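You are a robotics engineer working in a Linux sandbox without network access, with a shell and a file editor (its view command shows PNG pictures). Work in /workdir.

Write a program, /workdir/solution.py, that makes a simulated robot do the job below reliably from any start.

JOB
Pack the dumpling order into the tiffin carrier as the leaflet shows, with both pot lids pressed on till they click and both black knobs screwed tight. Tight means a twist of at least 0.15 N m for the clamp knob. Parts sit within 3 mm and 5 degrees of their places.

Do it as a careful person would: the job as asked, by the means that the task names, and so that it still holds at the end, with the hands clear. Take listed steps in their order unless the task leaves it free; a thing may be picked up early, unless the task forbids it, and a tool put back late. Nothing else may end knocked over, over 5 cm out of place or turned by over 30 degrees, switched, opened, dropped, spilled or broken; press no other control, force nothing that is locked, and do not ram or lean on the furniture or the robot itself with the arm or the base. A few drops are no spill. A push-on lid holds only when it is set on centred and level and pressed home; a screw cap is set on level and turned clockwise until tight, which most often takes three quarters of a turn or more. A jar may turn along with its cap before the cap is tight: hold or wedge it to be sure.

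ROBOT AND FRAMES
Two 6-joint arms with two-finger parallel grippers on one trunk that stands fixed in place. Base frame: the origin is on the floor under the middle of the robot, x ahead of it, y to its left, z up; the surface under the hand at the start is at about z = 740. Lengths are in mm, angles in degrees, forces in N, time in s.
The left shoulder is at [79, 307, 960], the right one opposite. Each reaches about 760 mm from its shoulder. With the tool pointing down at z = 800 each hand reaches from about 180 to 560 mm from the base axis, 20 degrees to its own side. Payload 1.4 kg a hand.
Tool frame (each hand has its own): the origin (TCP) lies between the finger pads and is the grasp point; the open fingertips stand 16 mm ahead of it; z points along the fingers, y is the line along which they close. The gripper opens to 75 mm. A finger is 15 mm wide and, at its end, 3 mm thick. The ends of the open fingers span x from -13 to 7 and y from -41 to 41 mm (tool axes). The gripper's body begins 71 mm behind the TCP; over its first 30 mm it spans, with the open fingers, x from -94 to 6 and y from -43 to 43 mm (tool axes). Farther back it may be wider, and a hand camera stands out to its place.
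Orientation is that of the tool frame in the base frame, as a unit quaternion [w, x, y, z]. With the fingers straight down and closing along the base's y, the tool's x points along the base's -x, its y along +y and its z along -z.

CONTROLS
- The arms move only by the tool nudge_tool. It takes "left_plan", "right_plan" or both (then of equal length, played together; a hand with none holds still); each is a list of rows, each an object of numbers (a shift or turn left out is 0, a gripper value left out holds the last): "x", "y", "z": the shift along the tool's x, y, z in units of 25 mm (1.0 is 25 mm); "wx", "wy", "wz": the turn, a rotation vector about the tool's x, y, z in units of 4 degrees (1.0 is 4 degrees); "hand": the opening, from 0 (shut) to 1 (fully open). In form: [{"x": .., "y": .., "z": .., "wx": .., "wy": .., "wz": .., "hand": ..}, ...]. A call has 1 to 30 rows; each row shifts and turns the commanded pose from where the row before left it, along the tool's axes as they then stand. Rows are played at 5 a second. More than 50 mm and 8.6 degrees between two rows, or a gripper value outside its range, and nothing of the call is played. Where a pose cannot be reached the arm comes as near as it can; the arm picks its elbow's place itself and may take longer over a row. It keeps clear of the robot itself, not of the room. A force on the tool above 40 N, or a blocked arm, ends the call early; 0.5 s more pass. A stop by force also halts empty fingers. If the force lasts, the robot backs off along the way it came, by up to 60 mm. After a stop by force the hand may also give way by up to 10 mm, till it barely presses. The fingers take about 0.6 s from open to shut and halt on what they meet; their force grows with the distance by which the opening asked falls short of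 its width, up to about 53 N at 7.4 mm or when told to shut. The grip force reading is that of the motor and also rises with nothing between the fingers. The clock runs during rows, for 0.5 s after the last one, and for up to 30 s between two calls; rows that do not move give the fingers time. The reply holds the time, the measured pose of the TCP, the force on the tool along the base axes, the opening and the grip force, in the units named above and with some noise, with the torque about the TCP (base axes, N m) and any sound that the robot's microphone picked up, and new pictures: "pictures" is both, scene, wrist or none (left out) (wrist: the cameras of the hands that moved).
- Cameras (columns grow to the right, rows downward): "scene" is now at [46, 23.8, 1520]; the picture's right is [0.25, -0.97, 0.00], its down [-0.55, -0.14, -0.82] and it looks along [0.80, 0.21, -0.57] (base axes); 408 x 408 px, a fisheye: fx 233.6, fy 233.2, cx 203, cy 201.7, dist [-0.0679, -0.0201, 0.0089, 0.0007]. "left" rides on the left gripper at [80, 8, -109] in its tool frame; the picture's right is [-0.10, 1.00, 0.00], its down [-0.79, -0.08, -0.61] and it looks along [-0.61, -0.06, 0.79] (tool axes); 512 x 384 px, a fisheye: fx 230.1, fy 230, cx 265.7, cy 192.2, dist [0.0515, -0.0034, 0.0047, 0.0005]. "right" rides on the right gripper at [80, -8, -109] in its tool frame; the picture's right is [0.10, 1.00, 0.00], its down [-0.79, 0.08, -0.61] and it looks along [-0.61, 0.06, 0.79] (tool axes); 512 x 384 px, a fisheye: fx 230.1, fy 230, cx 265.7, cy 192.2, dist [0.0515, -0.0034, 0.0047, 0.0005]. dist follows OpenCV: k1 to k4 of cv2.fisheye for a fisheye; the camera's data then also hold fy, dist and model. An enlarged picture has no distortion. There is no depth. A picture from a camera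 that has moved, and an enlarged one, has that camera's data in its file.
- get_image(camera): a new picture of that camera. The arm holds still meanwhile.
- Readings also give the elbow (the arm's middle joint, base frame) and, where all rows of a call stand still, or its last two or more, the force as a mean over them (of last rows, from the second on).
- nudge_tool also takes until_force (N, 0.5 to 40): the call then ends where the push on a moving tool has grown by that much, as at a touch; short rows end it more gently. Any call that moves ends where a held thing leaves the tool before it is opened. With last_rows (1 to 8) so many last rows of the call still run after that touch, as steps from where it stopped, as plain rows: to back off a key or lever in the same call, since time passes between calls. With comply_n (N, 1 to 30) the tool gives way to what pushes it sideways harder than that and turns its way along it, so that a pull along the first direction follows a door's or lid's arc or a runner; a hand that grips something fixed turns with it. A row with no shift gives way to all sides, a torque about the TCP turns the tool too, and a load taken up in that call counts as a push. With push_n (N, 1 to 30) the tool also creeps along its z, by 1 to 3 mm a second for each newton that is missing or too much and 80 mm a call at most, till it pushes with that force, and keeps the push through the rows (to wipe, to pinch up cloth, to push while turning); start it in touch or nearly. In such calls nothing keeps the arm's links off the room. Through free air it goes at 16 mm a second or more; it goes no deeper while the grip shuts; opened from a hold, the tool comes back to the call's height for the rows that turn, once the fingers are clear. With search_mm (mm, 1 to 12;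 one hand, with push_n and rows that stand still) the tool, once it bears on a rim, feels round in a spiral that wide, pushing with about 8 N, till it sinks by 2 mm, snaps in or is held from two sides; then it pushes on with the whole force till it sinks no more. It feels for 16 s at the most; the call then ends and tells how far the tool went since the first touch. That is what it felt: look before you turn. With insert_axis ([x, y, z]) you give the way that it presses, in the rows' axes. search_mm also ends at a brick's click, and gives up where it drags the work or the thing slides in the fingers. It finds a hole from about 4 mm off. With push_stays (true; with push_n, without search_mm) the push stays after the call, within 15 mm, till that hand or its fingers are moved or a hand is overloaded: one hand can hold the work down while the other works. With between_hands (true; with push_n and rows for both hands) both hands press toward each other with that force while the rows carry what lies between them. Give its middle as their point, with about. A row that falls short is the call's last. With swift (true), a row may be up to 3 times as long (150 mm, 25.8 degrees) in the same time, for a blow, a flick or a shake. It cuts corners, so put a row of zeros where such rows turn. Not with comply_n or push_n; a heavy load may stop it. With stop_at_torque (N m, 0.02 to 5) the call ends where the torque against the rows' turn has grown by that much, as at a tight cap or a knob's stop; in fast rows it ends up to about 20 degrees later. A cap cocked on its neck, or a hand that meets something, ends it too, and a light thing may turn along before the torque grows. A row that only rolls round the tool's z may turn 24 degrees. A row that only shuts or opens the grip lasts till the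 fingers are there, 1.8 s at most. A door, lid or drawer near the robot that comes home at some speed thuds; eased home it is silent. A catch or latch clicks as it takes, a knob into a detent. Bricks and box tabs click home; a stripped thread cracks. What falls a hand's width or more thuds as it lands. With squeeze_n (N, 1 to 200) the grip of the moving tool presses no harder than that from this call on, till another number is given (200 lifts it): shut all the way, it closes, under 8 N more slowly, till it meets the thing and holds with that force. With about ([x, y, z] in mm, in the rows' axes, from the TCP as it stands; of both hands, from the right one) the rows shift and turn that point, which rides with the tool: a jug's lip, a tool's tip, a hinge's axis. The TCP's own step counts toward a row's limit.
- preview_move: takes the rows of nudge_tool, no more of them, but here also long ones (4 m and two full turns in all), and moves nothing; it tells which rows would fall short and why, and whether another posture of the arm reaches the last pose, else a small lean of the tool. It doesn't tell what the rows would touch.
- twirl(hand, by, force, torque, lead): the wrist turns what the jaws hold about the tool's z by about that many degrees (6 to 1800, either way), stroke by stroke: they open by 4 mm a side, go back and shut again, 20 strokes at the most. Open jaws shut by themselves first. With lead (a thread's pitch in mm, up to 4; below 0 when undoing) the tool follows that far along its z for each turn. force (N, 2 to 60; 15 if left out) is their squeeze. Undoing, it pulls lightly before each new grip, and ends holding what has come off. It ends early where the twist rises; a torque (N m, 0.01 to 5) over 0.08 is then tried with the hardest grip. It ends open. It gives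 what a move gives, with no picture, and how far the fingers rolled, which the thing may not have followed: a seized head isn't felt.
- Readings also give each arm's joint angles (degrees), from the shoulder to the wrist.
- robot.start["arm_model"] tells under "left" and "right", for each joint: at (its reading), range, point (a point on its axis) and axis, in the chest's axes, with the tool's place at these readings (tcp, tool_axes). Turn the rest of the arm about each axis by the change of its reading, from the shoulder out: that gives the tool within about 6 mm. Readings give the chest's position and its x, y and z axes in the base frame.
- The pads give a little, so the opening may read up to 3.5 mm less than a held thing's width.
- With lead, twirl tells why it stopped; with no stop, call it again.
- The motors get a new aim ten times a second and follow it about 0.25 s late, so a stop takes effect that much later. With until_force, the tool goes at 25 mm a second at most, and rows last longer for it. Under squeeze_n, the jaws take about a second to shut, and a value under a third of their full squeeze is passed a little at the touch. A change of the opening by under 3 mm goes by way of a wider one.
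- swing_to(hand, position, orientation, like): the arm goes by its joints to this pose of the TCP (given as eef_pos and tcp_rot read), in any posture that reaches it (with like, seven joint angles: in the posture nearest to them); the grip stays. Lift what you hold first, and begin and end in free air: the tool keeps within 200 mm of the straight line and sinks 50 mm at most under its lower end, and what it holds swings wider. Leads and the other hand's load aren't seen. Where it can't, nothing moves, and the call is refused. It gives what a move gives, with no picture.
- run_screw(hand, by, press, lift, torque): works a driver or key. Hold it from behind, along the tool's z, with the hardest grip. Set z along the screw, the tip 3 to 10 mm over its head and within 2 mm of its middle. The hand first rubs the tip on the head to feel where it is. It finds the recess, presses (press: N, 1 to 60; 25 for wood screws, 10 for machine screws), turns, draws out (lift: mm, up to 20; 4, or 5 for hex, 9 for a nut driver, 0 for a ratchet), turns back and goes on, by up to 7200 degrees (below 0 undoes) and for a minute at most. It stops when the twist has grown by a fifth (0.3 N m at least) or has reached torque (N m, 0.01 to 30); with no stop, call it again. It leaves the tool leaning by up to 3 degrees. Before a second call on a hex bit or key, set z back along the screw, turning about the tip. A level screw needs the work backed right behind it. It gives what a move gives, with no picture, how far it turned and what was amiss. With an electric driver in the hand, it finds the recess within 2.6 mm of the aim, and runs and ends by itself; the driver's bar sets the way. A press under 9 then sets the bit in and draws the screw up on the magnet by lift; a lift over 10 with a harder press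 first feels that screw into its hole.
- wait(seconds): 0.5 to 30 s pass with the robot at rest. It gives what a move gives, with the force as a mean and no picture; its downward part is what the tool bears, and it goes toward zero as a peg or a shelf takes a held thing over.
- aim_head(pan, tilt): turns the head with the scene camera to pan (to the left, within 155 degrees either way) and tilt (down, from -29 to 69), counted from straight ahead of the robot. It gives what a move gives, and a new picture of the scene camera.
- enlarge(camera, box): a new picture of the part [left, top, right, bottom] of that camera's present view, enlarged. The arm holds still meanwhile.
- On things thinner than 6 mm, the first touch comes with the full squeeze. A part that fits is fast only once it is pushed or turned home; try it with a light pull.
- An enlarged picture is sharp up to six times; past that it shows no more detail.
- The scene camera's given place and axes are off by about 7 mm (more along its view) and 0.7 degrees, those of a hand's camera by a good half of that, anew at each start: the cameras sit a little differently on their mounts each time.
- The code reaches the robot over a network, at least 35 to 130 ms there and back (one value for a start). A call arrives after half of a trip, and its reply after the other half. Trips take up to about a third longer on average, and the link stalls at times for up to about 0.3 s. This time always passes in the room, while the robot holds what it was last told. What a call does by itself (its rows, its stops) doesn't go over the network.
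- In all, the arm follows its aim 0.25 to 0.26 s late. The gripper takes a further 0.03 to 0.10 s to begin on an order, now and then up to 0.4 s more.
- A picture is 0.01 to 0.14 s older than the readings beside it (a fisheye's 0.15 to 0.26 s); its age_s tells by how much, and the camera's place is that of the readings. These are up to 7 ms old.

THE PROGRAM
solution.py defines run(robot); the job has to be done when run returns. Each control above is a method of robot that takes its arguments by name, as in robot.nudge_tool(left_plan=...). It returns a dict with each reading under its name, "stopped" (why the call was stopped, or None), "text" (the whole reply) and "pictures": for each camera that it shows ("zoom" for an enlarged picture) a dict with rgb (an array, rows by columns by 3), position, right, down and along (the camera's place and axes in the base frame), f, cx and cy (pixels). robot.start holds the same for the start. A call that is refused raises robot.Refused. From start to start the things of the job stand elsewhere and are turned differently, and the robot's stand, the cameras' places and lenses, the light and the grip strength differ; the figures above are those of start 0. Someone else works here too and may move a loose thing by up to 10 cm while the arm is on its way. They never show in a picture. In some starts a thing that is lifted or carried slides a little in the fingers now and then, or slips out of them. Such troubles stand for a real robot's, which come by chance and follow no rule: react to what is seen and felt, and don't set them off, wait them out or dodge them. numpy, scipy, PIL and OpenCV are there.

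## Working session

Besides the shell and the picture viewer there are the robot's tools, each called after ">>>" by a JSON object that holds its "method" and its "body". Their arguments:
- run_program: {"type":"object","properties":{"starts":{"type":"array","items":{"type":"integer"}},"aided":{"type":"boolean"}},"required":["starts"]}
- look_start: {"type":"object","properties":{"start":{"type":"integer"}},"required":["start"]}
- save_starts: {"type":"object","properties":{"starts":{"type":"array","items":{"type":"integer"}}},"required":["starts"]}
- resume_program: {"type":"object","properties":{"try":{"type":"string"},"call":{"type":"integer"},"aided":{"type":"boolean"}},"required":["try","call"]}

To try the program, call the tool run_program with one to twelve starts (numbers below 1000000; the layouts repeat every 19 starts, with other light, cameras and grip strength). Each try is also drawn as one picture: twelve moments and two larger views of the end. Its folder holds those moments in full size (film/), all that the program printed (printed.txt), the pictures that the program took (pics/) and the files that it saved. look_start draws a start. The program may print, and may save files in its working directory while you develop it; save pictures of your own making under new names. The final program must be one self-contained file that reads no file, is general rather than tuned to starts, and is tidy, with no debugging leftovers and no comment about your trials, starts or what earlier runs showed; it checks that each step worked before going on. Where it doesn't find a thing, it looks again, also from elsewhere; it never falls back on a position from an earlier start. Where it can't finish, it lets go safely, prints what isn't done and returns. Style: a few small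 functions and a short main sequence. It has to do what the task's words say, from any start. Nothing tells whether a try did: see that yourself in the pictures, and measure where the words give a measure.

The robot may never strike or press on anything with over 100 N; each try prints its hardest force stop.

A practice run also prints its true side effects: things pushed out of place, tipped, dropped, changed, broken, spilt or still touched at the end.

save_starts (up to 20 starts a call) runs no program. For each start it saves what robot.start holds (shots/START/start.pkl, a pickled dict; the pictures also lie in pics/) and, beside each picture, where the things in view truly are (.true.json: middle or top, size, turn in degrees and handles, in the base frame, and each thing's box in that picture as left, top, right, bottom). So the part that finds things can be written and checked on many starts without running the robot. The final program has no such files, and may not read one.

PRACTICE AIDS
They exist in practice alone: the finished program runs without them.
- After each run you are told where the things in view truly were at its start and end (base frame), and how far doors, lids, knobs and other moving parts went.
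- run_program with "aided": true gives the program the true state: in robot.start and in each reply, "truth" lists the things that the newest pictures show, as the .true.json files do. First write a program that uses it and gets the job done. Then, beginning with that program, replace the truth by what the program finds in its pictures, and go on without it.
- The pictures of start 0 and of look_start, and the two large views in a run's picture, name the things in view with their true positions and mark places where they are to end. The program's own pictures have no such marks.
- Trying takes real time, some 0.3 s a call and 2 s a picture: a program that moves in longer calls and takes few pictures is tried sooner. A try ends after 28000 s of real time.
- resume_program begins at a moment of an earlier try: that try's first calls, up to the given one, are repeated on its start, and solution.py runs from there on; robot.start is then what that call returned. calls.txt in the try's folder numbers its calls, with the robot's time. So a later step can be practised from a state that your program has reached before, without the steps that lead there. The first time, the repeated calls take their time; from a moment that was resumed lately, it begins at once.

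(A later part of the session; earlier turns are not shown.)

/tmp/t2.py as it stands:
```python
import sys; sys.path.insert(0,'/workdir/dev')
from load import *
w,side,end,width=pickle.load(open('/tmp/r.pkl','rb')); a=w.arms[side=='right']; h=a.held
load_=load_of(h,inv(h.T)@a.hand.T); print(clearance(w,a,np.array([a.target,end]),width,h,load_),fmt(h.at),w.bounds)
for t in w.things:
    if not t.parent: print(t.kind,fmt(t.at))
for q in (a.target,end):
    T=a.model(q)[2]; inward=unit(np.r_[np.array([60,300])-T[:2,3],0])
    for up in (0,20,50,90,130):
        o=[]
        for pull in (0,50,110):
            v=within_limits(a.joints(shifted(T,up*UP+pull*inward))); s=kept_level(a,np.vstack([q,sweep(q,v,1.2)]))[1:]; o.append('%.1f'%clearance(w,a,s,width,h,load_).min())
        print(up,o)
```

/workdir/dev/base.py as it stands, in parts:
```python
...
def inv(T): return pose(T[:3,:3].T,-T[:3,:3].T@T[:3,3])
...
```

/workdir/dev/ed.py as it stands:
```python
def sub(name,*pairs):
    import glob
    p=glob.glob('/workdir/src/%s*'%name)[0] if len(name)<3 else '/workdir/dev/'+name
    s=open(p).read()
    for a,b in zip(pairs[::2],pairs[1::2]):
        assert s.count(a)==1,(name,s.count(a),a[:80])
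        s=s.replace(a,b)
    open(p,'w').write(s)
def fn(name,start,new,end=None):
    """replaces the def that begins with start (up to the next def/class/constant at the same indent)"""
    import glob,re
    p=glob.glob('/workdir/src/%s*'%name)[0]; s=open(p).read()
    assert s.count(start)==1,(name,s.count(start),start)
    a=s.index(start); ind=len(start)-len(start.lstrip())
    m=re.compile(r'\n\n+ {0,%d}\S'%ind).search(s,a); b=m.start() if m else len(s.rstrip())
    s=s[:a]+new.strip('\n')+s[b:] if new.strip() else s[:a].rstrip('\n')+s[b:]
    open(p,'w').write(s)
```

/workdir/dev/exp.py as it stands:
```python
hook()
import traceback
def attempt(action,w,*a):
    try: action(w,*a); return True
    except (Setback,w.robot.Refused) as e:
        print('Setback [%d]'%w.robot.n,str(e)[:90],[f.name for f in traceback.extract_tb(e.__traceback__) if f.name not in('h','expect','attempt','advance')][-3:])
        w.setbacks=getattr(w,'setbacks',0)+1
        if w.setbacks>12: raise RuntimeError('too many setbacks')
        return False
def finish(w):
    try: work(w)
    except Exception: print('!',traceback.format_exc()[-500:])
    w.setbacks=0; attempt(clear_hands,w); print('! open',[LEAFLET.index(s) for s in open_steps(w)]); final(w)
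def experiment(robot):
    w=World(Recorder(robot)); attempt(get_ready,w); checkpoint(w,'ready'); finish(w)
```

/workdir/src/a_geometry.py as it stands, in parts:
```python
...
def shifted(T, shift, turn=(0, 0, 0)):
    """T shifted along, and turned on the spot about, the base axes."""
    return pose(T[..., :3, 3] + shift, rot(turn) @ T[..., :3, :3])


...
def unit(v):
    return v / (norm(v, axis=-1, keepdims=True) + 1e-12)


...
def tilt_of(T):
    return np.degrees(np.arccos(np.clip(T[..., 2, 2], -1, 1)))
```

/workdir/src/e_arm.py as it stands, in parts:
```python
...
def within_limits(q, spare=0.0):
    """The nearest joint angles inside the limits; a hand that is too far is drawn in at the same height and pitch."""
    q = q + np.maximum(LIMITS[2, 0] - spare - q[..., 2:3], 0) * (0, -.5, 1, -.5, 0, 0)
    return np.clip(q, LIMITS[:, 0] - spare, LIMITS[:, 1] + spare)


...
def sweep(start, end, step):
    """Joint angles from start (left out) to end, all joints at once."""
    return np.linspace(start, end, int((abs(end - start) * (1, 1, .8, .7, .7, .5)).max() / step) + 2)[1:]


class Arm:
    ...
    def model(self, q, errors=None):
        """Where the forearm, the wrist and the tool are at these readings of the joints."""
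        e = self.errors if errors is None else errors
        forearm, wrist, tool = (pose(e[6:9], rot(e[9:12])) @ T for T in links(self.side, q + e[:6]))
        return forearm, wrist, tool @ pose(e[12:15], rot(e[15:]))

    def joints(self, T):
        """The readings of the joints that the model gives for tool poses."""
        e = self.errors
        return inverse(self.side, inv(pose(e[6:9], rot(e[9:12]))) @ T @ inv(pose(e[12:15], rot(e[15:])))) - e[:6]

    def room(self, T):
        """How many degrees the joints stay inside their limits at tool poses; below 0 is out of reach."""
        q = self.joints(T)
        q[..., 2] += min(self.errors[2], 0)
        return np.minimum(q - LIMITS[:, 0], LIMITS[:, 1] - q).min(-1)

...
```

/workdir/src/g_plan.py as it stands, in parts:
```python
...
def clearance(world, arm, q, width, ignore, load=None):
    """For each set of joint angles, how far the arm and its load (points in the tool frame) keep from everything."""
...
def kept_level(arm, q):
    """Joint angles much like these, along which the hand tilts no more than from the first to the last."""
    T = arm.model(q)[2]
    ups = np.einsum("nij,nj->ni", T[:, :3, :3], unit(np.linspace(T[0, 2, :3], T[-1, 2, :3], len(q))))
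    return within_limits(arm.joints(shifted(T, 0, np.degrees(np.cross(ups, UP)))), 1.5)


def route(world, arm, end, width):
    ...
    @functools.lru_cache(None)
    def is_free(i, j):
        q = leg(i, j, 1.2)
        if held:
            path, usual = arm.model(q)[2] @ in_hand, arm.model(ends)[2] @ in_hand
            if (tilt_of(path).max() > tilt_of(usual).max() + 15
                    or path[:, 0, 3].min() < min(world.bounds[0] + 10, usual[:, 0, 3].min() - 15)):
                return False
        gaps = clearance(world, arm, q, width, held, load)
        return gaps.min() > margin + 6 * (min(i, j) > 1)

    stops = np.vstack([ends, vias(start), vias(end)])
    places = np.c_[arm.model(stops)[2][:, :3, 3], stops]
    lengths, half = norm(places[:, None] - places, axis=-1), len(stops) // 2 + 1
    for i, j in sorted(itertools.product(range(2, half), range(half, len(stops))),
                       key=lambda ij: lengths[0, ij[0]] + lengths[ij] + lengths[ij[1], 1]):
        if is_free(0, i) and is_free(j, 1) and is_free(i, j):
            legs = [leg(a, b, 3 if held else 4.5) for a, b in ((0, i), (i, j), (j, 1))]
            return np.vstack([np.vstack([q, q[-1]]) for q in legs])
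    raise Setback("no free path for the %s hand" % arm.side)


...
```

```bash
cd /workdir/dev; export OMP_NUM_THREADS=1 OPENBLAS_NUM_THREADS=1; cat >> /tmp/t2.py <<'EOF'
in_hand=inv(a.hand.T)@h.T
def via(q,up,pull): T=a.model(q)[2]; inward=unit(np.r_[np.array([60,300])-T[:2,3],0]); return within_limits(a.joints(shifted(T,up*UP+pull*inward)))
for u1,u2 in ((130,0),(170,50),(230,50),(230,90),(230,130)):
    v1,v2=via(a.target,u1,0),via(end,u2,0); s=kept_level(a,np.vstack([v1,sweep(v1,v2,1.2)]))[1:]; P=a.model(s)[2]@in_hand
    print(u1,u2,fmt(v1),clearance(w,a,s,width,h,load_)[::8],'minx',P[:,0,3].min(),'tilt',tilt_of(P).max())
EOF
python3 /tmp/t2.py | tail -5
```

```text
130 0 [-67.4 62.9 26.0 86.0 9.9 97.5] [38.17  6.93 -0.27  3.39 -0.85  6.41 -5.36  4.94  6.77 10.03 20.05] minx 332.8762629872664 tilt 15.56648631875651
170 50 [-67.4 59.0 26.0 86.0 9.9 97.5] [190.28 191.09  37.73  13.53  10.79  17.3  190.04 201.21 213.95 220.13 221.48] minx 334.089041853608 tilt 20.2043678138251
230 50 [-67.4 53.6 26.0 86.0 9.9 97.5] [236.5  231.81 221.02 208.36 198.1  193.95 198.87 208.78 218.28 223.65 221.86] minx 334.44511768145156 tilt 22.02532658893616
230 90 [-67.4 53.6 26.0 86.0 9.9 97.5] [236.91 235.6  227.85 218.06 210.57 209.41 217.58 235.37 246.94 256.78 261.34] minx 334.3514886581138 tilt 23.91260665618544
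230 130 [-67.4 53.6 26.0 86.0 9.9 97.5] [237.2  236.36 228.19 218.48 212.32 214.94 228.51 253.28 285.46 297.67 303.64] minx 334.1161781271297 tilt 26.52276516197628
```

```bash
cd /workdir/dev; export OMP_NUM_THREADS=1 OPENBLAS_NUM_THREADS=1; cat > /tmp/e3.py <<'EOF'
import sys; sys.path.insert(0,'/workdir/dev')
from ed import *
sub('g','''    def is_free(i, j):
''','''    def room(i, j):
''','''tilt_of(usual).max() + 15
''','''tilt_of(usual).max() + (15 if held.kind in ("pot", "dish") else 35)
''','''                return False
        gaps = clearance(world, arm, q, width, held, load)
        return gaps.min() > margin + 6 * (min(i, j) > 1)
''','''                return -np.inf
        return clearance(world, arm, q, width, held, load).min() - 6 * (min(i, j) > 1)
''','''    for i, j in sorted(itertools.product(range(2, half), range(half, len(stops))),
                       key=lambda ij: lengths[0, ij[0]] + lengths[ij] + lengths[ij[1], 1]):
        if is_free(0, i) and is_free(j, 1) and is_free(i, j):
''','''    pairs = sorted(itertools.product(range(2, half), range(half, len(stops))),
                   key=lambda ij: lengths[0, ij[0]] + lengths[ij] + lengths[ij[1], 1])
    for least, (i, j) in itertools.product((margin, min(margin, 4)), pairs):
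        if room(0, i) > least and room(j, 1) > least and room(i, j) > least:
''')
EOF
python3 /tmp/e3.py; timeout 570 python3 mock.py 0.004 2 4 5 8 9 10 11 12 14 15 16 17 18 0 | cut -c1-500
```

```text
s4 calls 620 rows 3252 open 0 27s []
s2 calls 600 rows 3204 open 0 31s []
s8 calls 642 rows 3290 open 0 30s ["the blue tin hasn't gone down the rods"]
s5 calls 739 rows 3753 open 0 56s ['the parcel has shifted in the fingers', 'the yellow tin has shifted in the fingers', 'the lid is not where it was']
s9 calls 626 rows 3351 open 0 35s []
s10 calls 640 rows 3444 open 0 29s []
s11 calls 652 rows 3482 open 0 30s []
s14 calls 600 rows 3099 open 0 28s []
s12 calls 618 rows 3221 open 0 42s []
s15 calls 634 rows 3395 open 0 40s []
s16 calls 730 rows 3836 open 0 48s ['no free path for the left hand', 'the parcel has shifted in the fingers']
s17 calls 556 rows 2936 open 0 30s []
s18 calls 633 rows 3366 open 0 35s []
s0 calls 669 rows 3616 open 0 61s ['the knob is not where it was']
```

```bash
cd /workdir; rm -rf src_bak6; cp -r src src_bak6; cat solution.py | head -3
```

```text
import os; os.environ['OMP_NUM_THREADS']='1'; os.environ['OPENBLAS_NUM_THREADS']='1'
import sys; sys.path.insert(0,'/workdir/dev')
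import load,traceback
```

>>> {"method": "run_program", "body": {"starts": [22,25,30,24], "aided": true}}

```text
start 22: the program ran to its end; ended at 1331 s after 886 calls; force stops 0; side effects: none; picture: runs/029_start22/film.png
truly, at the start (base frame, mm): carrier frame middle [613.0, 121.0, 815.0], turned -97.0 degrees; parcel tin middle [704.0, 391.0, 758.0], turned -93.0 degrees; steamed leaf parcel middle [488.0, 567.0, 748.0], turned -17.0 degrees; steamed leaf parcel middle [568.0, 334.0, 748.0], turned 72.0 degrees; steamed leaf parcel middle [457.0, 443.0, 748.0], turned 159.0 degrees; parcel tin middle [570.0, -110.0, 758.0], turned -90.0 degrees; steamed leaf parcel middle [442.0, 306.0, 748.0], turned -38.0 degrees; steamed leaf parcel middle [508.0, 226.0, 748.0], turned 17.0 degrees; steamed leaf parcel middle [431.0, 146.0, 748.0], turned -28.0 degrees; sauce tin middle [587.0, 501.0, 758.0], turned -91.0 degrees; sauce pot middle [491.0, 58.0, 751.0], turned -176.0 degrees; sauce pot middle [419.0, 38.0, 751.0], turned -117.0 degrees; chilli dish middle [450.0, -287.0, 750.0], turned -86.0 degrees; tin cover middle [756.0, -165.0, 747.0], turned -3.0 degrees; carrying handle middle [744.0, 82.0, 762.0], turned -88.0 degrees; sauce pot lid middle [515.0, 144.0, 745.0], turned -92.0 degrees
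truly, at the end (base frame, mm): carrier frame middle [412.0, 9.0, 815.0], turned -91.0 degrees; parcel tin middle [413.0, 9.0, 765.0], turned 89.0 degrees; parcel tin middle [412.0, 9.0, 801.0], turned -91.0 degrees; sauce tin middle [412.0, 10.0, 837.0], turned 89.0 degrees; sauce pot middle [411.0, -44.0, 834.0], turned -88.0 degrees; sauce pot middle [412.0, 64.0, 834.0], turned -56.0 degrees; chilli dish middle [412.0, 8.0, 833.0], turned 152.0 degrees; tin cover middle [756.0, -165.0, 747.0], turned -3.0 degrees; carrying handle middle [744.0, 82.0, 762.0], turned -88.0 degrees; sauce pot lid middle [400.0, 46.0, 841.0], turned -31.0 degrees; sauce pot lid middle [470.0, -190.0, 745.0], turned 82.0 degrees; clamp knob middle [411.0, -160.0, 747.0], turned -102.0 degrees
Setback [155] the hand can't get to the frame ['fetch_frame', 'draw_frame', 'reach_for']
Setback [385] stopped in row 10 (left hand): the held thing left the tool; the commanded pose is now the ['travel', 'follow', 'play']
Setback [655] the lid has shifted in the fingers ['cap', 'align', 'check_held']
Setback [717] the lid doesn't click ['pack', 'cap']
Setback [774] the lid doesn't click ['pack', 'cap']
Setback [817] the lid is not where it was ['cap', 'reach_for', 'see']
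Setback [834] the lid is not where it was ['pick_up', 'reach_for', 'see']
Setback [850] the lid is not where it was ['pick_up', 'reach_for', 'see']
Setback [866] the lid is not where it was ['pick_up', 'reach_for', 'see']
Setback [882] the lid is not where it was ['pick_up', 'reach_for', 'see']
! open [12, 13, 14, 15, 16, 17, 18, 19, 20]
t=1331 calls 886

start 25: the program ran to its end; ended at 2162 s after 998 calls; force stops 0; side effects: none; picture: runs/029_start25/film.png
truly, at the start (base frame, mm): carrier frame middle [662.0, 17.0, 815.0], turned -70.0 degrees; parcel tin middle [736.0, 303.0, 758.0], turned -93.0 degrees; steamed leaf parcel middle [489.0, 445.0, 748.0], turned 115.0 degrees; steamed leaf parcel middle [516.0, 342.0, 748.0], turned 3.0 degrees; steamed leaf parcel middle [490.0, 265.0, 748.0], turned -11.0 degrees; parcel tin middle [618.0, -220.0, 758.0], turned -91.0 degrees; steamed leaf parcel middle [596.0, 426.0, 748.0], turned -158.0 degrees; steamed leaf parcel middle [487.0, 172.0, 748.0], turned 102.0 degrees; steamed leaf parcel middle [523.0, 77.0, 748.0], turned 10.0 degrees; sauce tin middle [619.0, 273.0, 758.0], turned -89.0 degrees; sauce pot middle [443.0, 7.0, 751.0], turned -138.0 degrees; sauce pot middle [525.0, -125.0, 751.0], turned 9.0 degrees; chilli dish middle [482.0, -266.0, 750.0], turned -5.0 degrees; tin cover middle [725.0, -236.0, 747.0], turned -90.0 degrees; carrying handle middle [763.0, 35.0, 762.0], turned -89.0 degrees; sauce pot lid middle [515.0, -420.0, 745.0], turned -92.0 degrees
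truly, at the end (base frame, mm): carrier frame middle [488.0, -15.0, 815.0], turned -105.0 degrees; parcel tin middle [488.0, -14.0, 765.0], turned -105.0 degrees; parcel tin middle [488.0, -14.0, 801.0], turned -105.0 degrees; sauce tin middle [488.0, -14.0, 837.0], turned 76.0 degrees; tin cover middle [488.0, -14.0, 862.0], turned -105.0 degrees; carrying handle middle [489.0, -15.0, 892.0], turned -105.0 degrees; clamp knob middle [512.0, 78.0, 884.0], turned 79.0 degrees
Setback [744] the left hand is blocked ['turn_knob', 'back_off', 'go']
Setback [766] the left hand is blocked ['turn_knob', 'back_off', 'go']
Setback [796] the left hand is blocked ['turn_knob', 'back_off', 'go']
Setback [868] the right hand is blocked ['turn_knob', 'back_off', 'go']
Setback [910] the left hand is blocked ['turn_knob', 'back_off', 'go']
Setback [924] no hand gets at the knob ['screw', 'turn_knob', 'stand_over']
Setback [936] no hand gets at the knob ['screw', 'turn_knob', 'stand_over']
Setback [948] no hand gets at the knob ['screw', 'turn_knob', 'stand_over']
Setback [960] no hand gets at the knob ['screw', 'turn_knob', 'stand_over']
Setback [972] no hand gets at the knob ['screw', 'turn_knob', 'stand_over']
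Setback [984] no hand gets at the knob ['screw', 'turn_knob', 'stand_over']
Setback [996] no hand gets at the knob ['screw', 'turn_knob', 'stand_over']
! open [20]
t=2162 calls 998

start 30: the program ran to its end; ended at 2460 s after 1047 calls; force stops 0; side effects: none; picture: runs/029_start30/film.png
truly, at the start (base frame, mm): carrier frame middle [603.0, 130.0, 815.0], turned -90.0 degrees; parcel tin middle [693.0, 406.0, 758.0], turned -90.0 degrees; steamed leaf parcel middle [476.0, 467.0, 748.0], turned 4.0 degrees; steamed leaf parcel middle [582.0, 549.0, 748.0], turned 165.0 degrees; steamed leaf parcel middle [456.0, 359.0, 748.0], turned -164.0 degrees; parcel tin middle [560.0, -160.0, 758.0], turned -98.0 degrees; steamed leaf parcel middle [434.0, 295.0, 748.0], turned -9.0 degrees; steamed leaf parcel middle [476.0, 212.0, 748.0], turned 3.0 degrees; steamed leaf parcel middle [467.0, 143.0, 748.0], turned -175.0 degrees; sauce tin middle [581.0, 368.0, 758.0], turned -91.0 degrees; sauce pot middle [481.0, 91.0, 751.0], turned -4.0 degrees; sauce pot middle [452.0, -52.0, 751.0], turned 76.0 degrees; chilli dish middle [440.0, 29.0, 750.0], turned -99.0 degrees; tin cover middle [692.0, -109.0, 747.0], turned -93.0 degrees; carrying handle middle [728.0, 136.0, 762.0], turned -91.0 degrees; sauce pot lid middle [437.0, -284.0, 745.0], turned -48.0 degrees
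truly, at the end (base frame, mm): carrier frame middle [412.0, 1.0, 815.0], turned -90.0 degrees; parcel tin middle [413.0, 1.0, 765.0], turned 89.0 degrees; parcel tin middle [413.0, 0.0, 801.0], turned -91.0 degrees; sauce tin middle [413.0, 2.0, 837.0], turned -90.0 degrees; tin cover middle [412.0, 2.0, 862.0], turned -91.0 degrees; carrying handle middle [412.0, 1.0, 891.0], turned -91.0 degrees; clamp knob middle [413.0, 97.0, 882.0], turned 21.0 degrees; clamp knob middle [412.0, -95.0, 881.0], turned -48.0 degrees
Setback [460] the hand can't get to the parcel ['pack', 'pick_up', 'reach_for']
Setback [981] the knob doesn't come tight ['tighten', 'screw']
! open []
t=2460 calls 1047

start 24: the program ran to its end; ended at 2060 s after 1021 calls; force stops 0; side effects: none; picture: runs/029_start24/film.png
truly, at the start (base frame, mm): carrier frame middle [553.0, 30.0, 815.0], turned -90.0 degrees; parcel tin middle [649.0, 287.0, 758.0], turned -83.0 degrees; steamed leaf parcel middle [439.0, 490.0, 748.0], turned 88.0 degrees; steamed leaf parcel middle [365.0, 373.0, 748.0], turned -8.0 degrees; steamed leaf parcel middle [400.0, 275.0, 748.0], turned 20.0 degrees; parcel tin middle [493.0, -226.0, 758.0], turned -85.0 degrees; steamed leaf parcel middle [506.0, 181.0, 748.0], turned 12.0 degrees; steamed leaf parcel middle [409.0, 59.0, 748.0], turned 16.0 degrees; steamed leaf parcel middle [406.0, -31.0, 748.0], turned -119.0 degrees; sauce tin middle [517.0, 325.0, 758.0], turned 85.0 degrees; sauce pot middle [681.0, 5.0, 751.0], turned -151.0 degrees; sauce pot middle [383.0, -103.0, 751.0], turned 91.0 degrees; chilli dish middle [482.0, -427.0, 750.0], turned -18.0 degrees; tin cover middle [634.0, -218.0, 747.0], turned -96.0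 degrees; carrying handle middle [620.0, 47.0, 762.0], turned 88.0 degrees; sauce pot lid middle [401.0, -165.0, 745.0], turned 95.0 degrees
truly, at the end (base frame, mm): carrier frame middle [374.0, 0.0, 815.0], turned -89.0 degrees; parcel tin middle [374.0, 1.0, 765.0], turned -88.0 degrees; parcel tin middle [374.0, 0.0, 801.0], turned -88.0 degrees; sauce tin middle [375.0, 1.0, 837.0], turned 91.0 degrees; tin cover middle [375.0, 1.0, 862.0], turned -89.0 degrees; carrying handle middle [375.0, 1.0, 891.0], turned 92.0 degrees; clamp knob middle [372.0, 96.0, 882.0], turned 82.0 degrees; clamp knob middle [376.0, -96.0, 881.0], turned -55.0 degrees
Setback [34] the parcel is not where it was ['pick_up', 'reach_for', 'see']
Setback [136] stopped in row 6 (right hand): the held thing left the tool; the commanded pose is now the ['arrive', 'follow', 'play']
Setback [717] the lid doesn't click ['pack', 'cap']
Setback [815] stopped in row 7 (left hand): the held thing left the tool; the commanded pose is now the  ['travel', 'follow', 'play']
! open []
t=2060 calls 1021
```

```bash
cd /workdir; grep -v "^\[\|arrive" runs/029_start22/log.txt | cut -c1-170 | head -150
```

```text
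-- pick parcel [424.1 138.2 740.0 151.9] left cost 0.0 tilt 0 [0.0 0.0 23.5]
   width 23.0
    let go [44] hand [475.6 348.2 761.9] F [-0.8, 0.6, -0.4] M [0.01, 0.01, -0.01] w 23.0 [476.1 347.6 740.6] tilt 0.2
-- lies parcel [476.2 346.2 740.0 133.6] world [476.2 346.2 740.0 133.6]
-- pick parcel [501.5 217.7 740.0 17.2] left cost 0.0 tilt 0 [0.0 0.0 23.5]
   width 24.6
    let go [62] hand [512.3 253.5 761.1] F [0.7, 0.6, -0.3] M [0.0, 0.01, 0.04] w 24.6 [513.4 253.0 740.3] tilt 0.3
-- lies parcel [513.0 252.7 740.0 -0.7] world [513.0 252.7 740.0 -0.7]
-- pick pot [411.6 28.0 740.0 -0.2] right cost 0.0 tilt 0 [0.0 0.0 25.0]
   width 36.8
    let go [82] hand [514.2 -252.3 764.6] F [-0.8, -0.1, -0.2] M [0.05, 0.02, 0.02] w 36.8 [514.3 -252.4 741.9] tilt 0.3
-- lies pot [512.3 -255.0 740.0 -90.0] world [512.3 -255.0 740.0 -90.0]
-- pick pot [484.0 49.6 740.0 0.4] right cost 1.3 tilt 20 [-3.3 -1.9 26.4]
   width 36.8
    let go [100] hand [520.8 -326.4 764.8] F [0.1, 0.8, 1.7] M [-0.04, 0.05, -0.01] w 36.7 [523.3 -324.2 740.5] tilt 0.2
-- lies pot [524.5 -323.3 740.0 15.0] world [524.5 -323.3 740.0 15.0]
-- pick lid [507.9 133.9 740.0 -0.0] left cost 0.0 tilt 0 [0.0 0.0 18.0]
   width 43.9
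    let go [119] hand [488.2 491.5 756.9] F [-0.1, -0.7, 0.7] M [0.03, 0.06, -0.02] w 43.9 [488.6 492.3 739.9] tilt 0.3
-- lies lid [488.8 491.2 740.0 45.0] world [488.8 491.2 740.0 45.0]
-- pick knob [397.1 -73.7 740.0 -0.2] right cost 0.0 tilt 0 [0.0 0.0 19.5]
   width 24.4
    let go [137] hand [404.5 -168.6 758.5] F [0.1, 0.6, 1.6] M [-0.01, -0.04, 0.02] w 24.4 [404.3 -168.7 739.3] tilt 0.3
-- lies knob [404.6 -169.0 740.0 -15.0] world [404.6 -169.0 740.0 -15.0]
== draw [608.8 114.6 740.0 83.0] -> [410.0 0.0]
Setback [155] the hand can't get to the frame ['fetch_frame', 'draw_frame', 'reach_for']
== draw [607.2 112.7 740.0 82.9] -> [410.0 0.0]
   frame [405.0 0.4 740.0 89.4]
== step 0 blue tin 0 [192] t=335
-- pick blue tin [696.1 382.7 740.0 87.1] left cost 1.4 tilt 28 [3.1 41.0 27.5]
   width 2.6
    let go [238] hand [445.5 -2.0 781.5] F [0.1, -0.7, 2.4] M [0.38, -0.04, 0.02] w 2.6 [2.1 -2.2 10.2] tilt 0.8
-- home blue tin True
-- lies blue tin [0.0 0.0 7.0 180.0] world [405.0 -0.2 747.0 -90.3]
== step 1 parcel -50.0 [243] t=401
-- pick parcel [475.7 345.4 740.0 134.3] left cost 0.2 tilt 10 [-1.9 0.0 24.5]
   width 22.8
    let go [261] hand [407.3 50.3 773.0] F [-0.9, 1.2, 1.9] M [0.05, -0.15, -0.03] w 22.8 [-49.9 -0.3 7.7] tilt 0.3
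   off 1.5 [1.5 -0.4 -1.1] [406.1 49.6 751.0 178.5]
-- lies parcel [-48.5 -0.4 4.0 -91.1] world [406.1 49.6 751.0 178.5]
== step 2 parcel 50.0 [267] t=440
-- pick parcel [512.6 252.9 740.0 -0.6] left cost 0.0 tilt 0 [0.0 0.0 23.5]
   width 24.4
    let go [286] hand [404.1 -47.5 769.1] F [0.5, -0.2, 2.0] M [-0.03, -0.02, 0.02] w 24.4 [49.9 0.1 5.9] tilt 5.9
   off 1.3 [1.2 0.3 -0.0] [405.5 -50.3 751.0 -0.6]
-- lies parcel [51.2 0.3 4.0 90.0] world [405.5 -50.3 751.0 -0.6]
== step 3 parcel 0.0 [292] t=477
-- pick parcel [448.6 436.5 740.0 159.1] left cost 0.0 tilt 0 [0.0 0.0 23.5]
   width 22.2
    let go [309] hand [405.5 -1.0 771.3] F [-1.1, 1.2, 0.1] M [0.02, 0.0, 0.01] w 22.2 [2.7 1.5 3.8] tilt 0.7
   off 2.6 [2.0 1.6 0.0] [407.2 -1.1 751.0 179.7]
-- over parcel [2.0 1.6 -0.0 -0.0 0.0 0.0] [1.2 -0.2 20.3]
   off 1.4 [0.6 -1.2 -1.0] [404.4 0.4 751.0 178.3]
-- lies parcel [0.6 -1.2 4.0 -91.0] world [404.4 0.4 751.0 178.3]
== step 4 yellow tin 0 [331] t=539
-- pick yellow tin [562.8 -117.8 740.0 90.0] right cost 0.8 tilt 20 [3.1 41.0 27.5]
   width 2.6
    let go [366] hand [364.0 4.8 810.9] F [-0.2, -0.2, 2.0] M [-0.29, 0.1, 0.0] w 2.6 [-0.1 1.3 44.2] tilt 0.1
-- home yellow tin True
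-- lies yellow tin [0.0 0.0 43.0 0.0] world [405.6 0.7 783.0 89.6]
== step 5 parcel -50.0 [371] t=590
-- pick parcel [435.7 298.1 740.0 141.7] left cost 0.0 tilt 0 [0.0 0.0 23.5]
   width 24.6
   [385] stopped: stopped in row 10 (left hand): the held thing left the tool; the commanded pose is now the measured one
Setback [385] stopped in row 10 (left hand): the held thing left the tool; the commanded pose is now the ['travel', 'follow', 'play']
== step 5 parcel -50.0 [400] t=627
-- pick parcel [444.5 162.0 740.0 147.8] left cost 0.0 tilt 0 [0.0 0.0 23.5]
   width 23.1
    let go [413] hand [401.5 -46.0 808.1] F [-0.2, 0.8, 1.2] M [0.02, 0.02, -0.02] w 23.1 [-49.9 1.2 4.7] tilt 7.8
   off 4.0 [-1.0 3.9 -2.2] [400.4 -49.7 787.0 177.5]
-- over parcel [-1.0 3.9 0.0 -0.0 0.0 -2.2] [-1.1 -4.3 21.1]
   off 2.5 [1.4 2.1 0.1] [401.7 -47.5 787.0 179.8]
-- over parcel [1.4 2.1 0.0 -0.0 -0.0 0.1] [-1.1 -4.3 21.1]
   off 1.7 [1.0 1.4 0.4] [402.5 -47.8 787.0 -179.8]
-- lies parcel [-49.0 1.4 4.0 90.7] world [402.5 -47.8 787.0 -179.8]
== step 6 parcel 50.0 [448] t=704
-- pick parcel [560.3 326.6 740.0 72.7] left cost 1.4 tilt 10 [12.1 0.0 24.5]
   width 23.1
    let go [464] hand [414.7 48.1 808.8] F [-0.2, -0.5, 0.4] M [0.0, 0.07, -0.02] w 23.1 [49.5 0.2 4.3] tilt 7.9
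   off 1.7 [0.8 1.5 2.4] [403.1 51.4 787.0 1.6]
-- lies parcel [50.8 1.5 4.0 -87.8] world [403.1 51.4 787.0 1.6]
== step 7 parcel 0.0 [470] t=744
-- pick parcel [480.3 560.3 740.0 162.7] left cost 1.7 tilt 10 [1.9 -0.0 24.5]
   width 22.8
    let go [491] hand [396.8 2.1 805.1] F [1.0, 0.2, 1.5] M [-0.07, -0.03, 0.03] w 22.8 [0.7 0.8 2.3] tilt 0.4
   off 2.0 [0.0 2.0 -0.5] [402.9 0.8 787.0 178.8]
-- over parcel [0.0 2.0 -0.0 0.0 0.0 -0.5] [5.8 -0.7 18.1]
   off 1.4 [-1.1 -0.8 -0.1] [405.5 -0.4 787.0 179.4]
-- lies parcel [-1.1 -0.8 4.0 89.9] world [405.5 -0.4 787.0 179.4]
== step 8 red tin 0 [514] t=816
-- pick red tin [579.8 494.2 740.0 89.7] left cost 0.6 tilt 14 [1.6 41.0 27.1]
   width 2.6
    let go [547] hand [446.2 -2.0 845.5] F [0.3, -0.5, -1.4] M [0.05, 0.02, 0.02] w 2.6 [-0.2 -1.2 80.2] tilt 0.1
-- home red tin True
-- lies red tin [0.0 0.0 79.0 180.0] world [405.6 0.1 819.0 -90.7]
== step 9 dish 0 [552] t=863
-- pick dish [444.0 -298.9 740.0 0.0] right cost 0.0 tilt 0 [0.0 0.0 25.0]
   width 33.5
    let go [575] hand [405.3 0.1 846.9] F [-0.3, -0.3, 2.2] M [0.03, 0.0, 0.0] w 33.5 [0.7 -0.3 4.1] tilt 0.2
   off 0.7 [0.7 -0.2 0.0] [405.2 -0.9 823.0 -120.6]
-- lies dish [0.7 -0.2 4.0 -30.0] world [405.2 -0.9 823.0 -120.6]
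== step 10 pot -55.0 [581] t=913
-- pick pot [511.6 -254.9 740.0 -90.0] right cost 1.3 tilt 20 [-3.6 -1.0 26.4]
   IN HAND pot [-2.1 0.1 3.9 0.0 1.4 -0.0]
   width 36.5
    let go [598] hand [405.8 49.2 849.7] F [-0.3, -0.1, 1.1] M [-0.04, 0.03, -0.04] w 36.5 [-55.0 -0.5 2.5] tilt 0.2
   off 1.6 [0.9 -1.3 0.0] [404.7 54.2 823.0 74.4]
-- lies pot [-54.1 -1.3 4.0 165.0] world [404.7 54.2 823.0 74.4]
== step 11 pot 55.0 [604] t=951
-- pick pot [522.8 -322.9 740.0 15.1] right cost 0.0 tilt 0 [0.0 0.0 25.0]
   width 36.9
    let go [625] hand [404.0 -57.7 846.2] F [-0.2, 0.2, 2.9] M [-0.03, 0.01, -0.01] w 36.9 [55.7 -0.5 4.0] tilt 0.4
   off 0.9 [-0.8 -0.2 0.0] [404.8 -53.9 823.0 89.5]
-- lies pot [54.2 -0.2 4.0 -180.0] world [404.8 -53.9 823.0 89.5]
== step 12 lid -55.0 [631] t=1000
-- pick lid [487.5 490.2 740.0 45.0] left cost 0.0 tilt 0 [0.0 0.0 18.0]
   width 43.9
   IN HAND lid [-3.3 -0.0 6.3 -0.0 0.1 -0.0]
Setback [655] the lid has shifted in the fingers ['cap', 'align', 'check_held']
    let go [662] hand [433.7 155.6 766.6] F [-0.3, 0.0, 0.4] M [0.0, 0.01, -0.01] w 43.9 [440.1 157.0 739.4] tilt 0.3
-- lies lid [444.0 158.6 740.0 0.0] world [444.0 158.6 740.0 0.0]
== step 12 lid -55.0 [679] t=1070
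-- pick lid [443.8 158.5 740.0 0.0] left cost 0.0 tilt 0 [0.0 0.0 18.0]
   width 43.9
   IN HAND lid [-7.4 -0.1 6.0 -0.0 1.7 0.0]
    let go [704] hand [409.3 64.1 867.7] F [0.4, -1.6, 6.2] M [0.14, 0.09, 0.0] w 43.9 [-54.6 0.0 26.5] tilt 0.4
Setback [717] the lid doesn't click ['pack', 'cap']
== step 12 lid -55.0 [731] t=1140
-- pick lid [405.5 58.2 839.0 -105.8] left cost 0.0 tilt 0 [0.0 0.0 18.0]
   IN HAND lid [-4.6 -0.0 2.7 -0.0 0.9 0.0]
   width 43.9
    let go [761] hand [408.5 60.1 857.2] F [-0.5, -0.5, 2.8] M [0.06, -0.01, -0.05] w 43.9 [-54.1 -0.0 19.3] tilt 0.2
Setback [774] the lid doesn't click ['pack', 'cap']
== step 12 lid -55.0 [788] t=1211
-- pick lid [405.8 58.4 839.0 -90.9] left cost 0.0 tilt 0 [0.0 0.0 18.0]
   IN HAND lid [-2.6 -0.2 5.2 0.0 -0.5 0.0]
   width 43.7
   follow_up frame [405.6 1.0 740.0] -> [405.6 1.0 740.0]
    let go [812] hand [401.4 49.4 855.1] F [0.1, 0.8, 1.9] M [0.03, -0.03, -0.01] w 43.6 [-53.6 -2.6 16.8] tilt 0.7
Setback [817] the lid is not where it was ['cap', 'reach_for', 'see']
== step 12 lid -55.0 [832] t=1273
-- pick lid [405.9 64.0 839.0 59.0] left cost 0.0 tilt 0 [0.0 0.0 18.0]
Setback [834] the lid is not where it was ['pick_up', 'reach_for', 'see']
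== step 12 lid -55.0 [848] t=1287
-- pick lid [403.8 64.2 839.0 58.9] left cost 0.0 tilt 0 [0.0 0.0 18.0]
Setback [850] the lid is not where it was ['pick_up', 'reach_for', 'see']
== step 12 lid -55.0 [864] t=1303
-- pick lid [404.5 52.9 839.0 58.9] left cost 0.0 tilt 0 [0.0 0.0 18.0]
Setback [866] the lid is not where it was ['pick_up', 'reach_for', 'see']
== step 12 lid -55.0 [880] t=1317
```

```bash
cd /workdir; awk '/== step 12/{f=1} f' runs/029_start22/log.txt | cut -c1-200 | head -75; ls runs/029_start22/06[3-9]*.jpg runs/029_start22/07[0-2]*.jpg | xargs -n1 basename | tr '\n' ' '; cat dev/js.py dev/v2.py dev/u3.py
```

```text
== step 12 lid -55.0 [631] t=1000
-- pick lid [487.5 490.2 740.0 45.0] left cost 0.0 tilt 0 [0.0 0.0 18.0]
[636] reach_for_see 0.88 l [0.2 0.0 -0.5 -0.1 -0.1 -0.0] | lid 0.88 [-0.4 -0.1 0.0 0.0 0.0 0.0]
    arrive 3 miss 1.0 
[640] reach_for_see 0.96 l [0.0 -0.0 0.2 0.0 0.0 0.0] | lid 0.96 [-0.0 0.1 -0.0 -0.0 -0.0 -0.0]
[644] pick_up_check_held 0.97 l [0.0 0.0 0.0 0.0 0.0 0.0] | pads 0.97 [-1.0 -0.2 -0.8 0.1 0.7 0.0]
   width 43.9
   IN HAND lid [-3.3 -0.0 6.3 -0.0 0.1 -0.0]
[647] h_cap 0.58 l [0.8 -2.0 -1.9 -0.2 -0.1 0.2] | pot 0.86 [0.0 0.3 0.0 -0.0 0.0 0.0] | pads 0.57 [-4.4 -0.2 5.4 0.1 1.2 0.0]
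[648] align_check_held 0.58 l [0.1 0.0 0.0 -0.0 0.0 -0.0] | pads 0.63 [-4.5 -0.4 5.4 0.1 1.4 0.0]
    arrive 4 miss 1.6 [1.4 0.6 0.6 0.1 -0.1 -0.0]
[655] align_check_held 0.64 l [-0.1 1.5 0.6 -0.3 -0.0 -0.1] | pads 0.28 [-4.4 -0.3 3.2 0.1 0.3 0.0]
Setback [655] the lid has shifted in the fingers ['cap', 'align', 'check_held']
[658] withdraw_lay_down 0.60 l [-0.4 -0.8 -1.3 -0.2 -0.1 -0.1] | pads 0.67 [-6.4 -0.4 7.6 0.1 1.6 0.0]
[660] set_down_check_held 0.55 l [1.3 0.9 1.0 0.2 0.1 0.1] | pads 0.43 [-6.3 -0.4 9.4 0.1 2.1 0.0]
    arrive 1 miss 1.8 
    let go [662] hand [433.7 155.6 766.6] F [-0.3, 0.0, 0.4] M [0.0, 0.01, -0.01] w 43.9 [440.1 157.0 739.4] tilt 0.3
[665] set_down_see 0.59 l [-0.1 -0.2 -0.6 -0.2 0.1 -0.2] | lid 0.95 [3.0 2.6 -0.0 -0.0 0.0 0.0]
-- lies lid [444.0 158.6 740.0 0.0] world [444.0 158.6 740.0 0.0]
[679] survey 19 {}
== step 12 lid -55.0 [679] t=1070
-- pick lid [443.8 158.5 740.0 0.0] left cost 0.0 tilt 0 [0.0 0.0 18.0]
[681] reach_for_see 0.68 l [-0.6 0.0 1.2 0.3 -0.2 0.3] | lid 0.97 [0.2 0.3 -0.0 0.0 0.0 -0.0]
    arrive 2 miss 0.7 
[684] reach_for_see 0.69 l [0.5 -1.4 1.4 -0.1 -0.3 -0.1] | lid 0.98 [-0.0 -0.0 -0.0 0.0 0.0 -0.0]
    arrive 2 miss 0.9 
[690] pick_up_check_held 0.68 l [-1.0 -0.8 -2.1 0.2 0.3 -0.1] | pads 0.98 [-2.7 -0.3 -0.2 0.1 -0.1 0.0]
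   width 43.9
[692] h_cap 0.59 l [-0.3 0.0 -2.0 -0.4 -0.1 0.1] | pot 0.95 [0.1 0.3 0.0 -0.0 0.0 -0.0] | pads 0.63 [-2.7 -0.4 -0.5 0.1 -0.3 0.0]
[693] align_check_held 0.58 l [0.1 0.0 -0.2 -0.1 0.0 -0.0] | pads 0.61 [-2.8 -0.4 -0.3 0.1 -0.3 0.0]
    arrive 2 miss 0.4 
   IN HAND lid [-7.4 -0.1 6.0 -0.0 1.7 0.0]
[698] align_check_held 0.66 l [-0.2 0.2 1.1 -0.0 0.1 -0.0] | pads 0.81 [-10.2 -0.6 5.1 0.1 2.8 0.0]
    arrive 2 miss 0.6 
[703] align_check_held 0.65 l [-0.1 0.2 -0.1 -0.1 -0.1 0.0] | pads 0.62 [-10.2 -0.4 4.8 0.1 3.7 0.0]
    let go [704] hand [409.3 64.1 867.7] F [0.4, -1.6, 6.2] M [0.14, 0.09, 0.0] w 43.9 [-54.6 0.0 26.5] tilt 0.4
[708] reach_for_see 0.55 l [0.3 -0.0 -1.1 -0.2 -0.0 0.1] | lid 0.68 [-4.1 0.0 -0.0 -0.0 0.0 -0.0]
    arrive 1 miss 0.9 
[710] reach_for_see 0.56 l [-0.8 -1.0 -0.2 0.0 0.1 -0.3] | lid 0.67 [0.7 -0.4 0.0 -0.0 0.0 0.0]
    arrive 2 miss 1.9 [0.2 0.3 3.3 -0.1 -0.2 -0.0]
Setback [717] the lid doesn't click ['pack', 'cap']
[731] survey 19 {}
== step 12 lid -55.0 [731] t=1140
-- pick lid [405.5 58.2 839.0 -105.8] left cost 0.0 tilt 0 [0.0 0.0 18.0]
[733] reach_for_see 0.55 l [1.0 1.3 1.2 0.4 -0.0 -0.0] | lid 0.58 [0.2 2.5 -0.0 0.0 0.0 -0.0]
    arrive 1 miss 1.1 
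[735] reach_for_see 0.58 l [0.2 0.2 -0.2 -0.2 -0.0 0.1] | lid 0.67 [-0.1 0.4 -0.0 0.0 0.0 0.0]
   IN HAND lid [-4.6 -0.0 2.7 -0.0 0.9 0.0]
[739] pick_up_check_held 0.60 l [-0.3 -0.7 -0.8 0.1 0.0 -0.1] | pads 0.69 [-5.2 -0.1 0.0 0.0 3.2 0.0]
   width 43.9
[741] h_cap 0.58 l [0.1 0.1 1.1 0.2 0.0 -0.1] | pot 0.93 [-0.1 0.4 -0.0 -0.0 0.0 0.0] | pads 0.36 [-5.2 -0.1 -0.7 0.0 3.2 0.0]
[742] align_check_held 0.58 l [-0.1 0.1 -0.0 0.0 -0.0 -0.0] | pads 0.39 [-5.3 -0.1 -0.8 0.0 3.3 0.0]
    arrive 1 miss 0.7 
[746] align_check_held 0.63 l [-0.2 0.8 0.6 -0.1 0.0 0.0] | pads 0.45 [-5.0 -1.5 1.8 0.4 4.4 -0.0]
    arrive 4 miss 1.9 [1.4 -1.1 0.8 -0.1 -0.2 -0.1]
[753] align_check_held 0.63 l [-0.1 0.2 -0.3 -0.0 0.1 0.1] | pads 0.38 [-5.0 -1.8 1.5 0.5 5.1 -0.0]
    arrive 4 miss 0.7 
[760] align_check_held 0.61 l [-0.0 0.3 0.1 0.0 -0.1 -0.1] | pads 0.37 [-5.1 -1.8 1.3 0.6 5.6 0.0]
    let go [761] hand [408.5 60.1 857.2] F [-0.5, -0.5, 2.8] M [0.06, -0.01, -0.05] w 43.9 [-54.1 -0.0 19.3] tilt 0.2
[765] reach_for_see 0.54 l [0.3 -0.0 -1.5 -0.4 -0.1 0.1] | lid 0.68 [-3.3 -1.0 -0.0 0.0 0.0 -0.0]
    arrive 1 miss 0.7 
[767] reach_for_see 0.54 l [-0.2 -0.4 0.1 0.0 0.1 -0.1] | lid 0.72 [0.1 0.4 0.0 -0.0 0.0 -0.0]
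    arrive 2 miss 2.5 [1.5 -0.8 3.5 -0.3 -0.6 0.1]
Setback [774] the lid doesn't click ['pack', 'cap']
[788] survey 19 {}
== step 12 lid -55.0 [788] t=1211
-- pick lid [405.8 58.4 839.0 -90.9] left cost 0.0 tilt 0 [0.0 0.0 18.0]
[790] reach_for_see 0.57 l [0.8 -0.2 1.1 0.3 0.2 0.1] | lid 0.59 [0.9 1.4 -0.0 0.0 0.0 0.0]
    arrive 1 miss 0.5 
[792] reach_for_see 0.57 l [-0.3 -0.2 0.1 0.1 -0.1 0.0] | lid 0.51 [-0.3 -0.8 -0.0 0.0 0.0 0.0]
   IN HAND lid [-2.6 -0.2 5.2 0.0 -0.5 0.0]
[796] pick_up_check_held 0.59 l [0.0 -0.0 -0.6 -0.1 -0.0 -0.2] | pads 0.45 [-5.8 -0.1 2.3 0.0 0.1 -0.0]
   width 43.7
   follow_up frame [405.6 1.0 740.0] -> [405.6 1.0 740.0]
[800] h_cap 0.66 l [-0.5 0.6 2.1 0.3 0.2 0.0] | pot 0.68 [0.4 -0.3 -0.0 0.0 0.0 0.0] | pads 0.59 [-5.8 -0.1 3.2 0.0 0.7 -0.0] LOW frame 0.18/45
0631_ld1_look_down.jpg 0636_reach_for_see.jpg 0640_reach_for_see.jpg 0644_pick_up_check_held.jpg 0647_h_cap.jpg 0648_align_check_held.jpg 0655_align_check_held.jpg 0658_withdraw_lay_down.jpg 0660_set_down_check_held.jpg 0665_set_down_see.jpg 0681_reach_for_see.jpg 0684_reach_for_see.jpg 0690_pick_up_check_held.jpg 0692_h_cap.jpg 0693_align_check_held.jpg 0698_align_check_held.jpg 0703_align_check_held.jpg 0708_reach_for_see.jpg 0710_reach_for_see.jpg import sys,glob,cv2,numpy as np
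run=glob.glob(f'/workdir/runs/{sys.argv[1]}*')[0]; cols=int(sys.argv[2]); fs=[f for p in sys.argv[3:] for f in sorted(glob.glob(f'{run}/*{p}*.jpg'))]
ims=[]
for f in fs:
    im=cv2.imread(f)
    for k in range(0,im.shape[1],512):
        t=im[:,k:k+512].copy(); cv2.putText(t,f.split('/')[-1][:-4],(4,16),0,.5,(0,0,255),1); ims.append(t)
H=max(i.shape[0] for i in ims); out=np.zeros((H*((len(ims)+cols-1)//cols),512*cols,3),np.uint8)
for j,im in enumerate(ims): out[j//cols*H:j//cols*H+im.shape[0],j%cols*512:j%cols*512+im.shape[1]]=im
cv2.imwrite('/workdir/pics/a.png',out); print(len(ims))
from v1 import *
ims=[]; run=sys.argv[1]; kind=sys.argv[2]; size=float(sys.argv[3]); cols=int(sys.argv[4])
for n in map(int,sys.argv[5:]):
    views,things,hid,hand=undump(glob.glob(f'/workdir/runs/{run}/{n:04d}*.look')[0])
    p=min([t for t in things if t.kind==kind],key=lambda t:norm(t.at-hand.at))
    for v in views:
        im=crop(v,apply(p.T,(0,0,8)),size,500,things,hid); cv2.putText(im,str(n),(4,20),0,.7,(255,0,0),2); ims.append(im)
sheet(ims,cols)
from v1 import *
ims=[]; run=sys.argv[1]; kind=sys.argv[2]; size=float(sys.argv[3]); cols=int(sys.argv[4])
for n in map(int,sys.argv[5:]):
    views,things,hid,hand=undump(glob.glob(f'/workdir/runs/{run}/{n:04d}*.look')[0])
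    p=min([t for t in things if t.kind==kind],key=lambda t:norm(t.at-hand.at)); print(n,fmt([*p.at,yaw_of(p.T)]))
    for v in views:
        im=overlay(v,things,hid,1.3); im=cv2.resize(im,(int(im.shape[1]*500/im.shape[0]),500)); im=np.pad(im,((0,0),(0,667-im.shape[1]),(0,0))); cv2.putText(im,str(n),(4,20),0,.7,(255,0,0),2); ims.append(im)
sheet(ims,cols)
```

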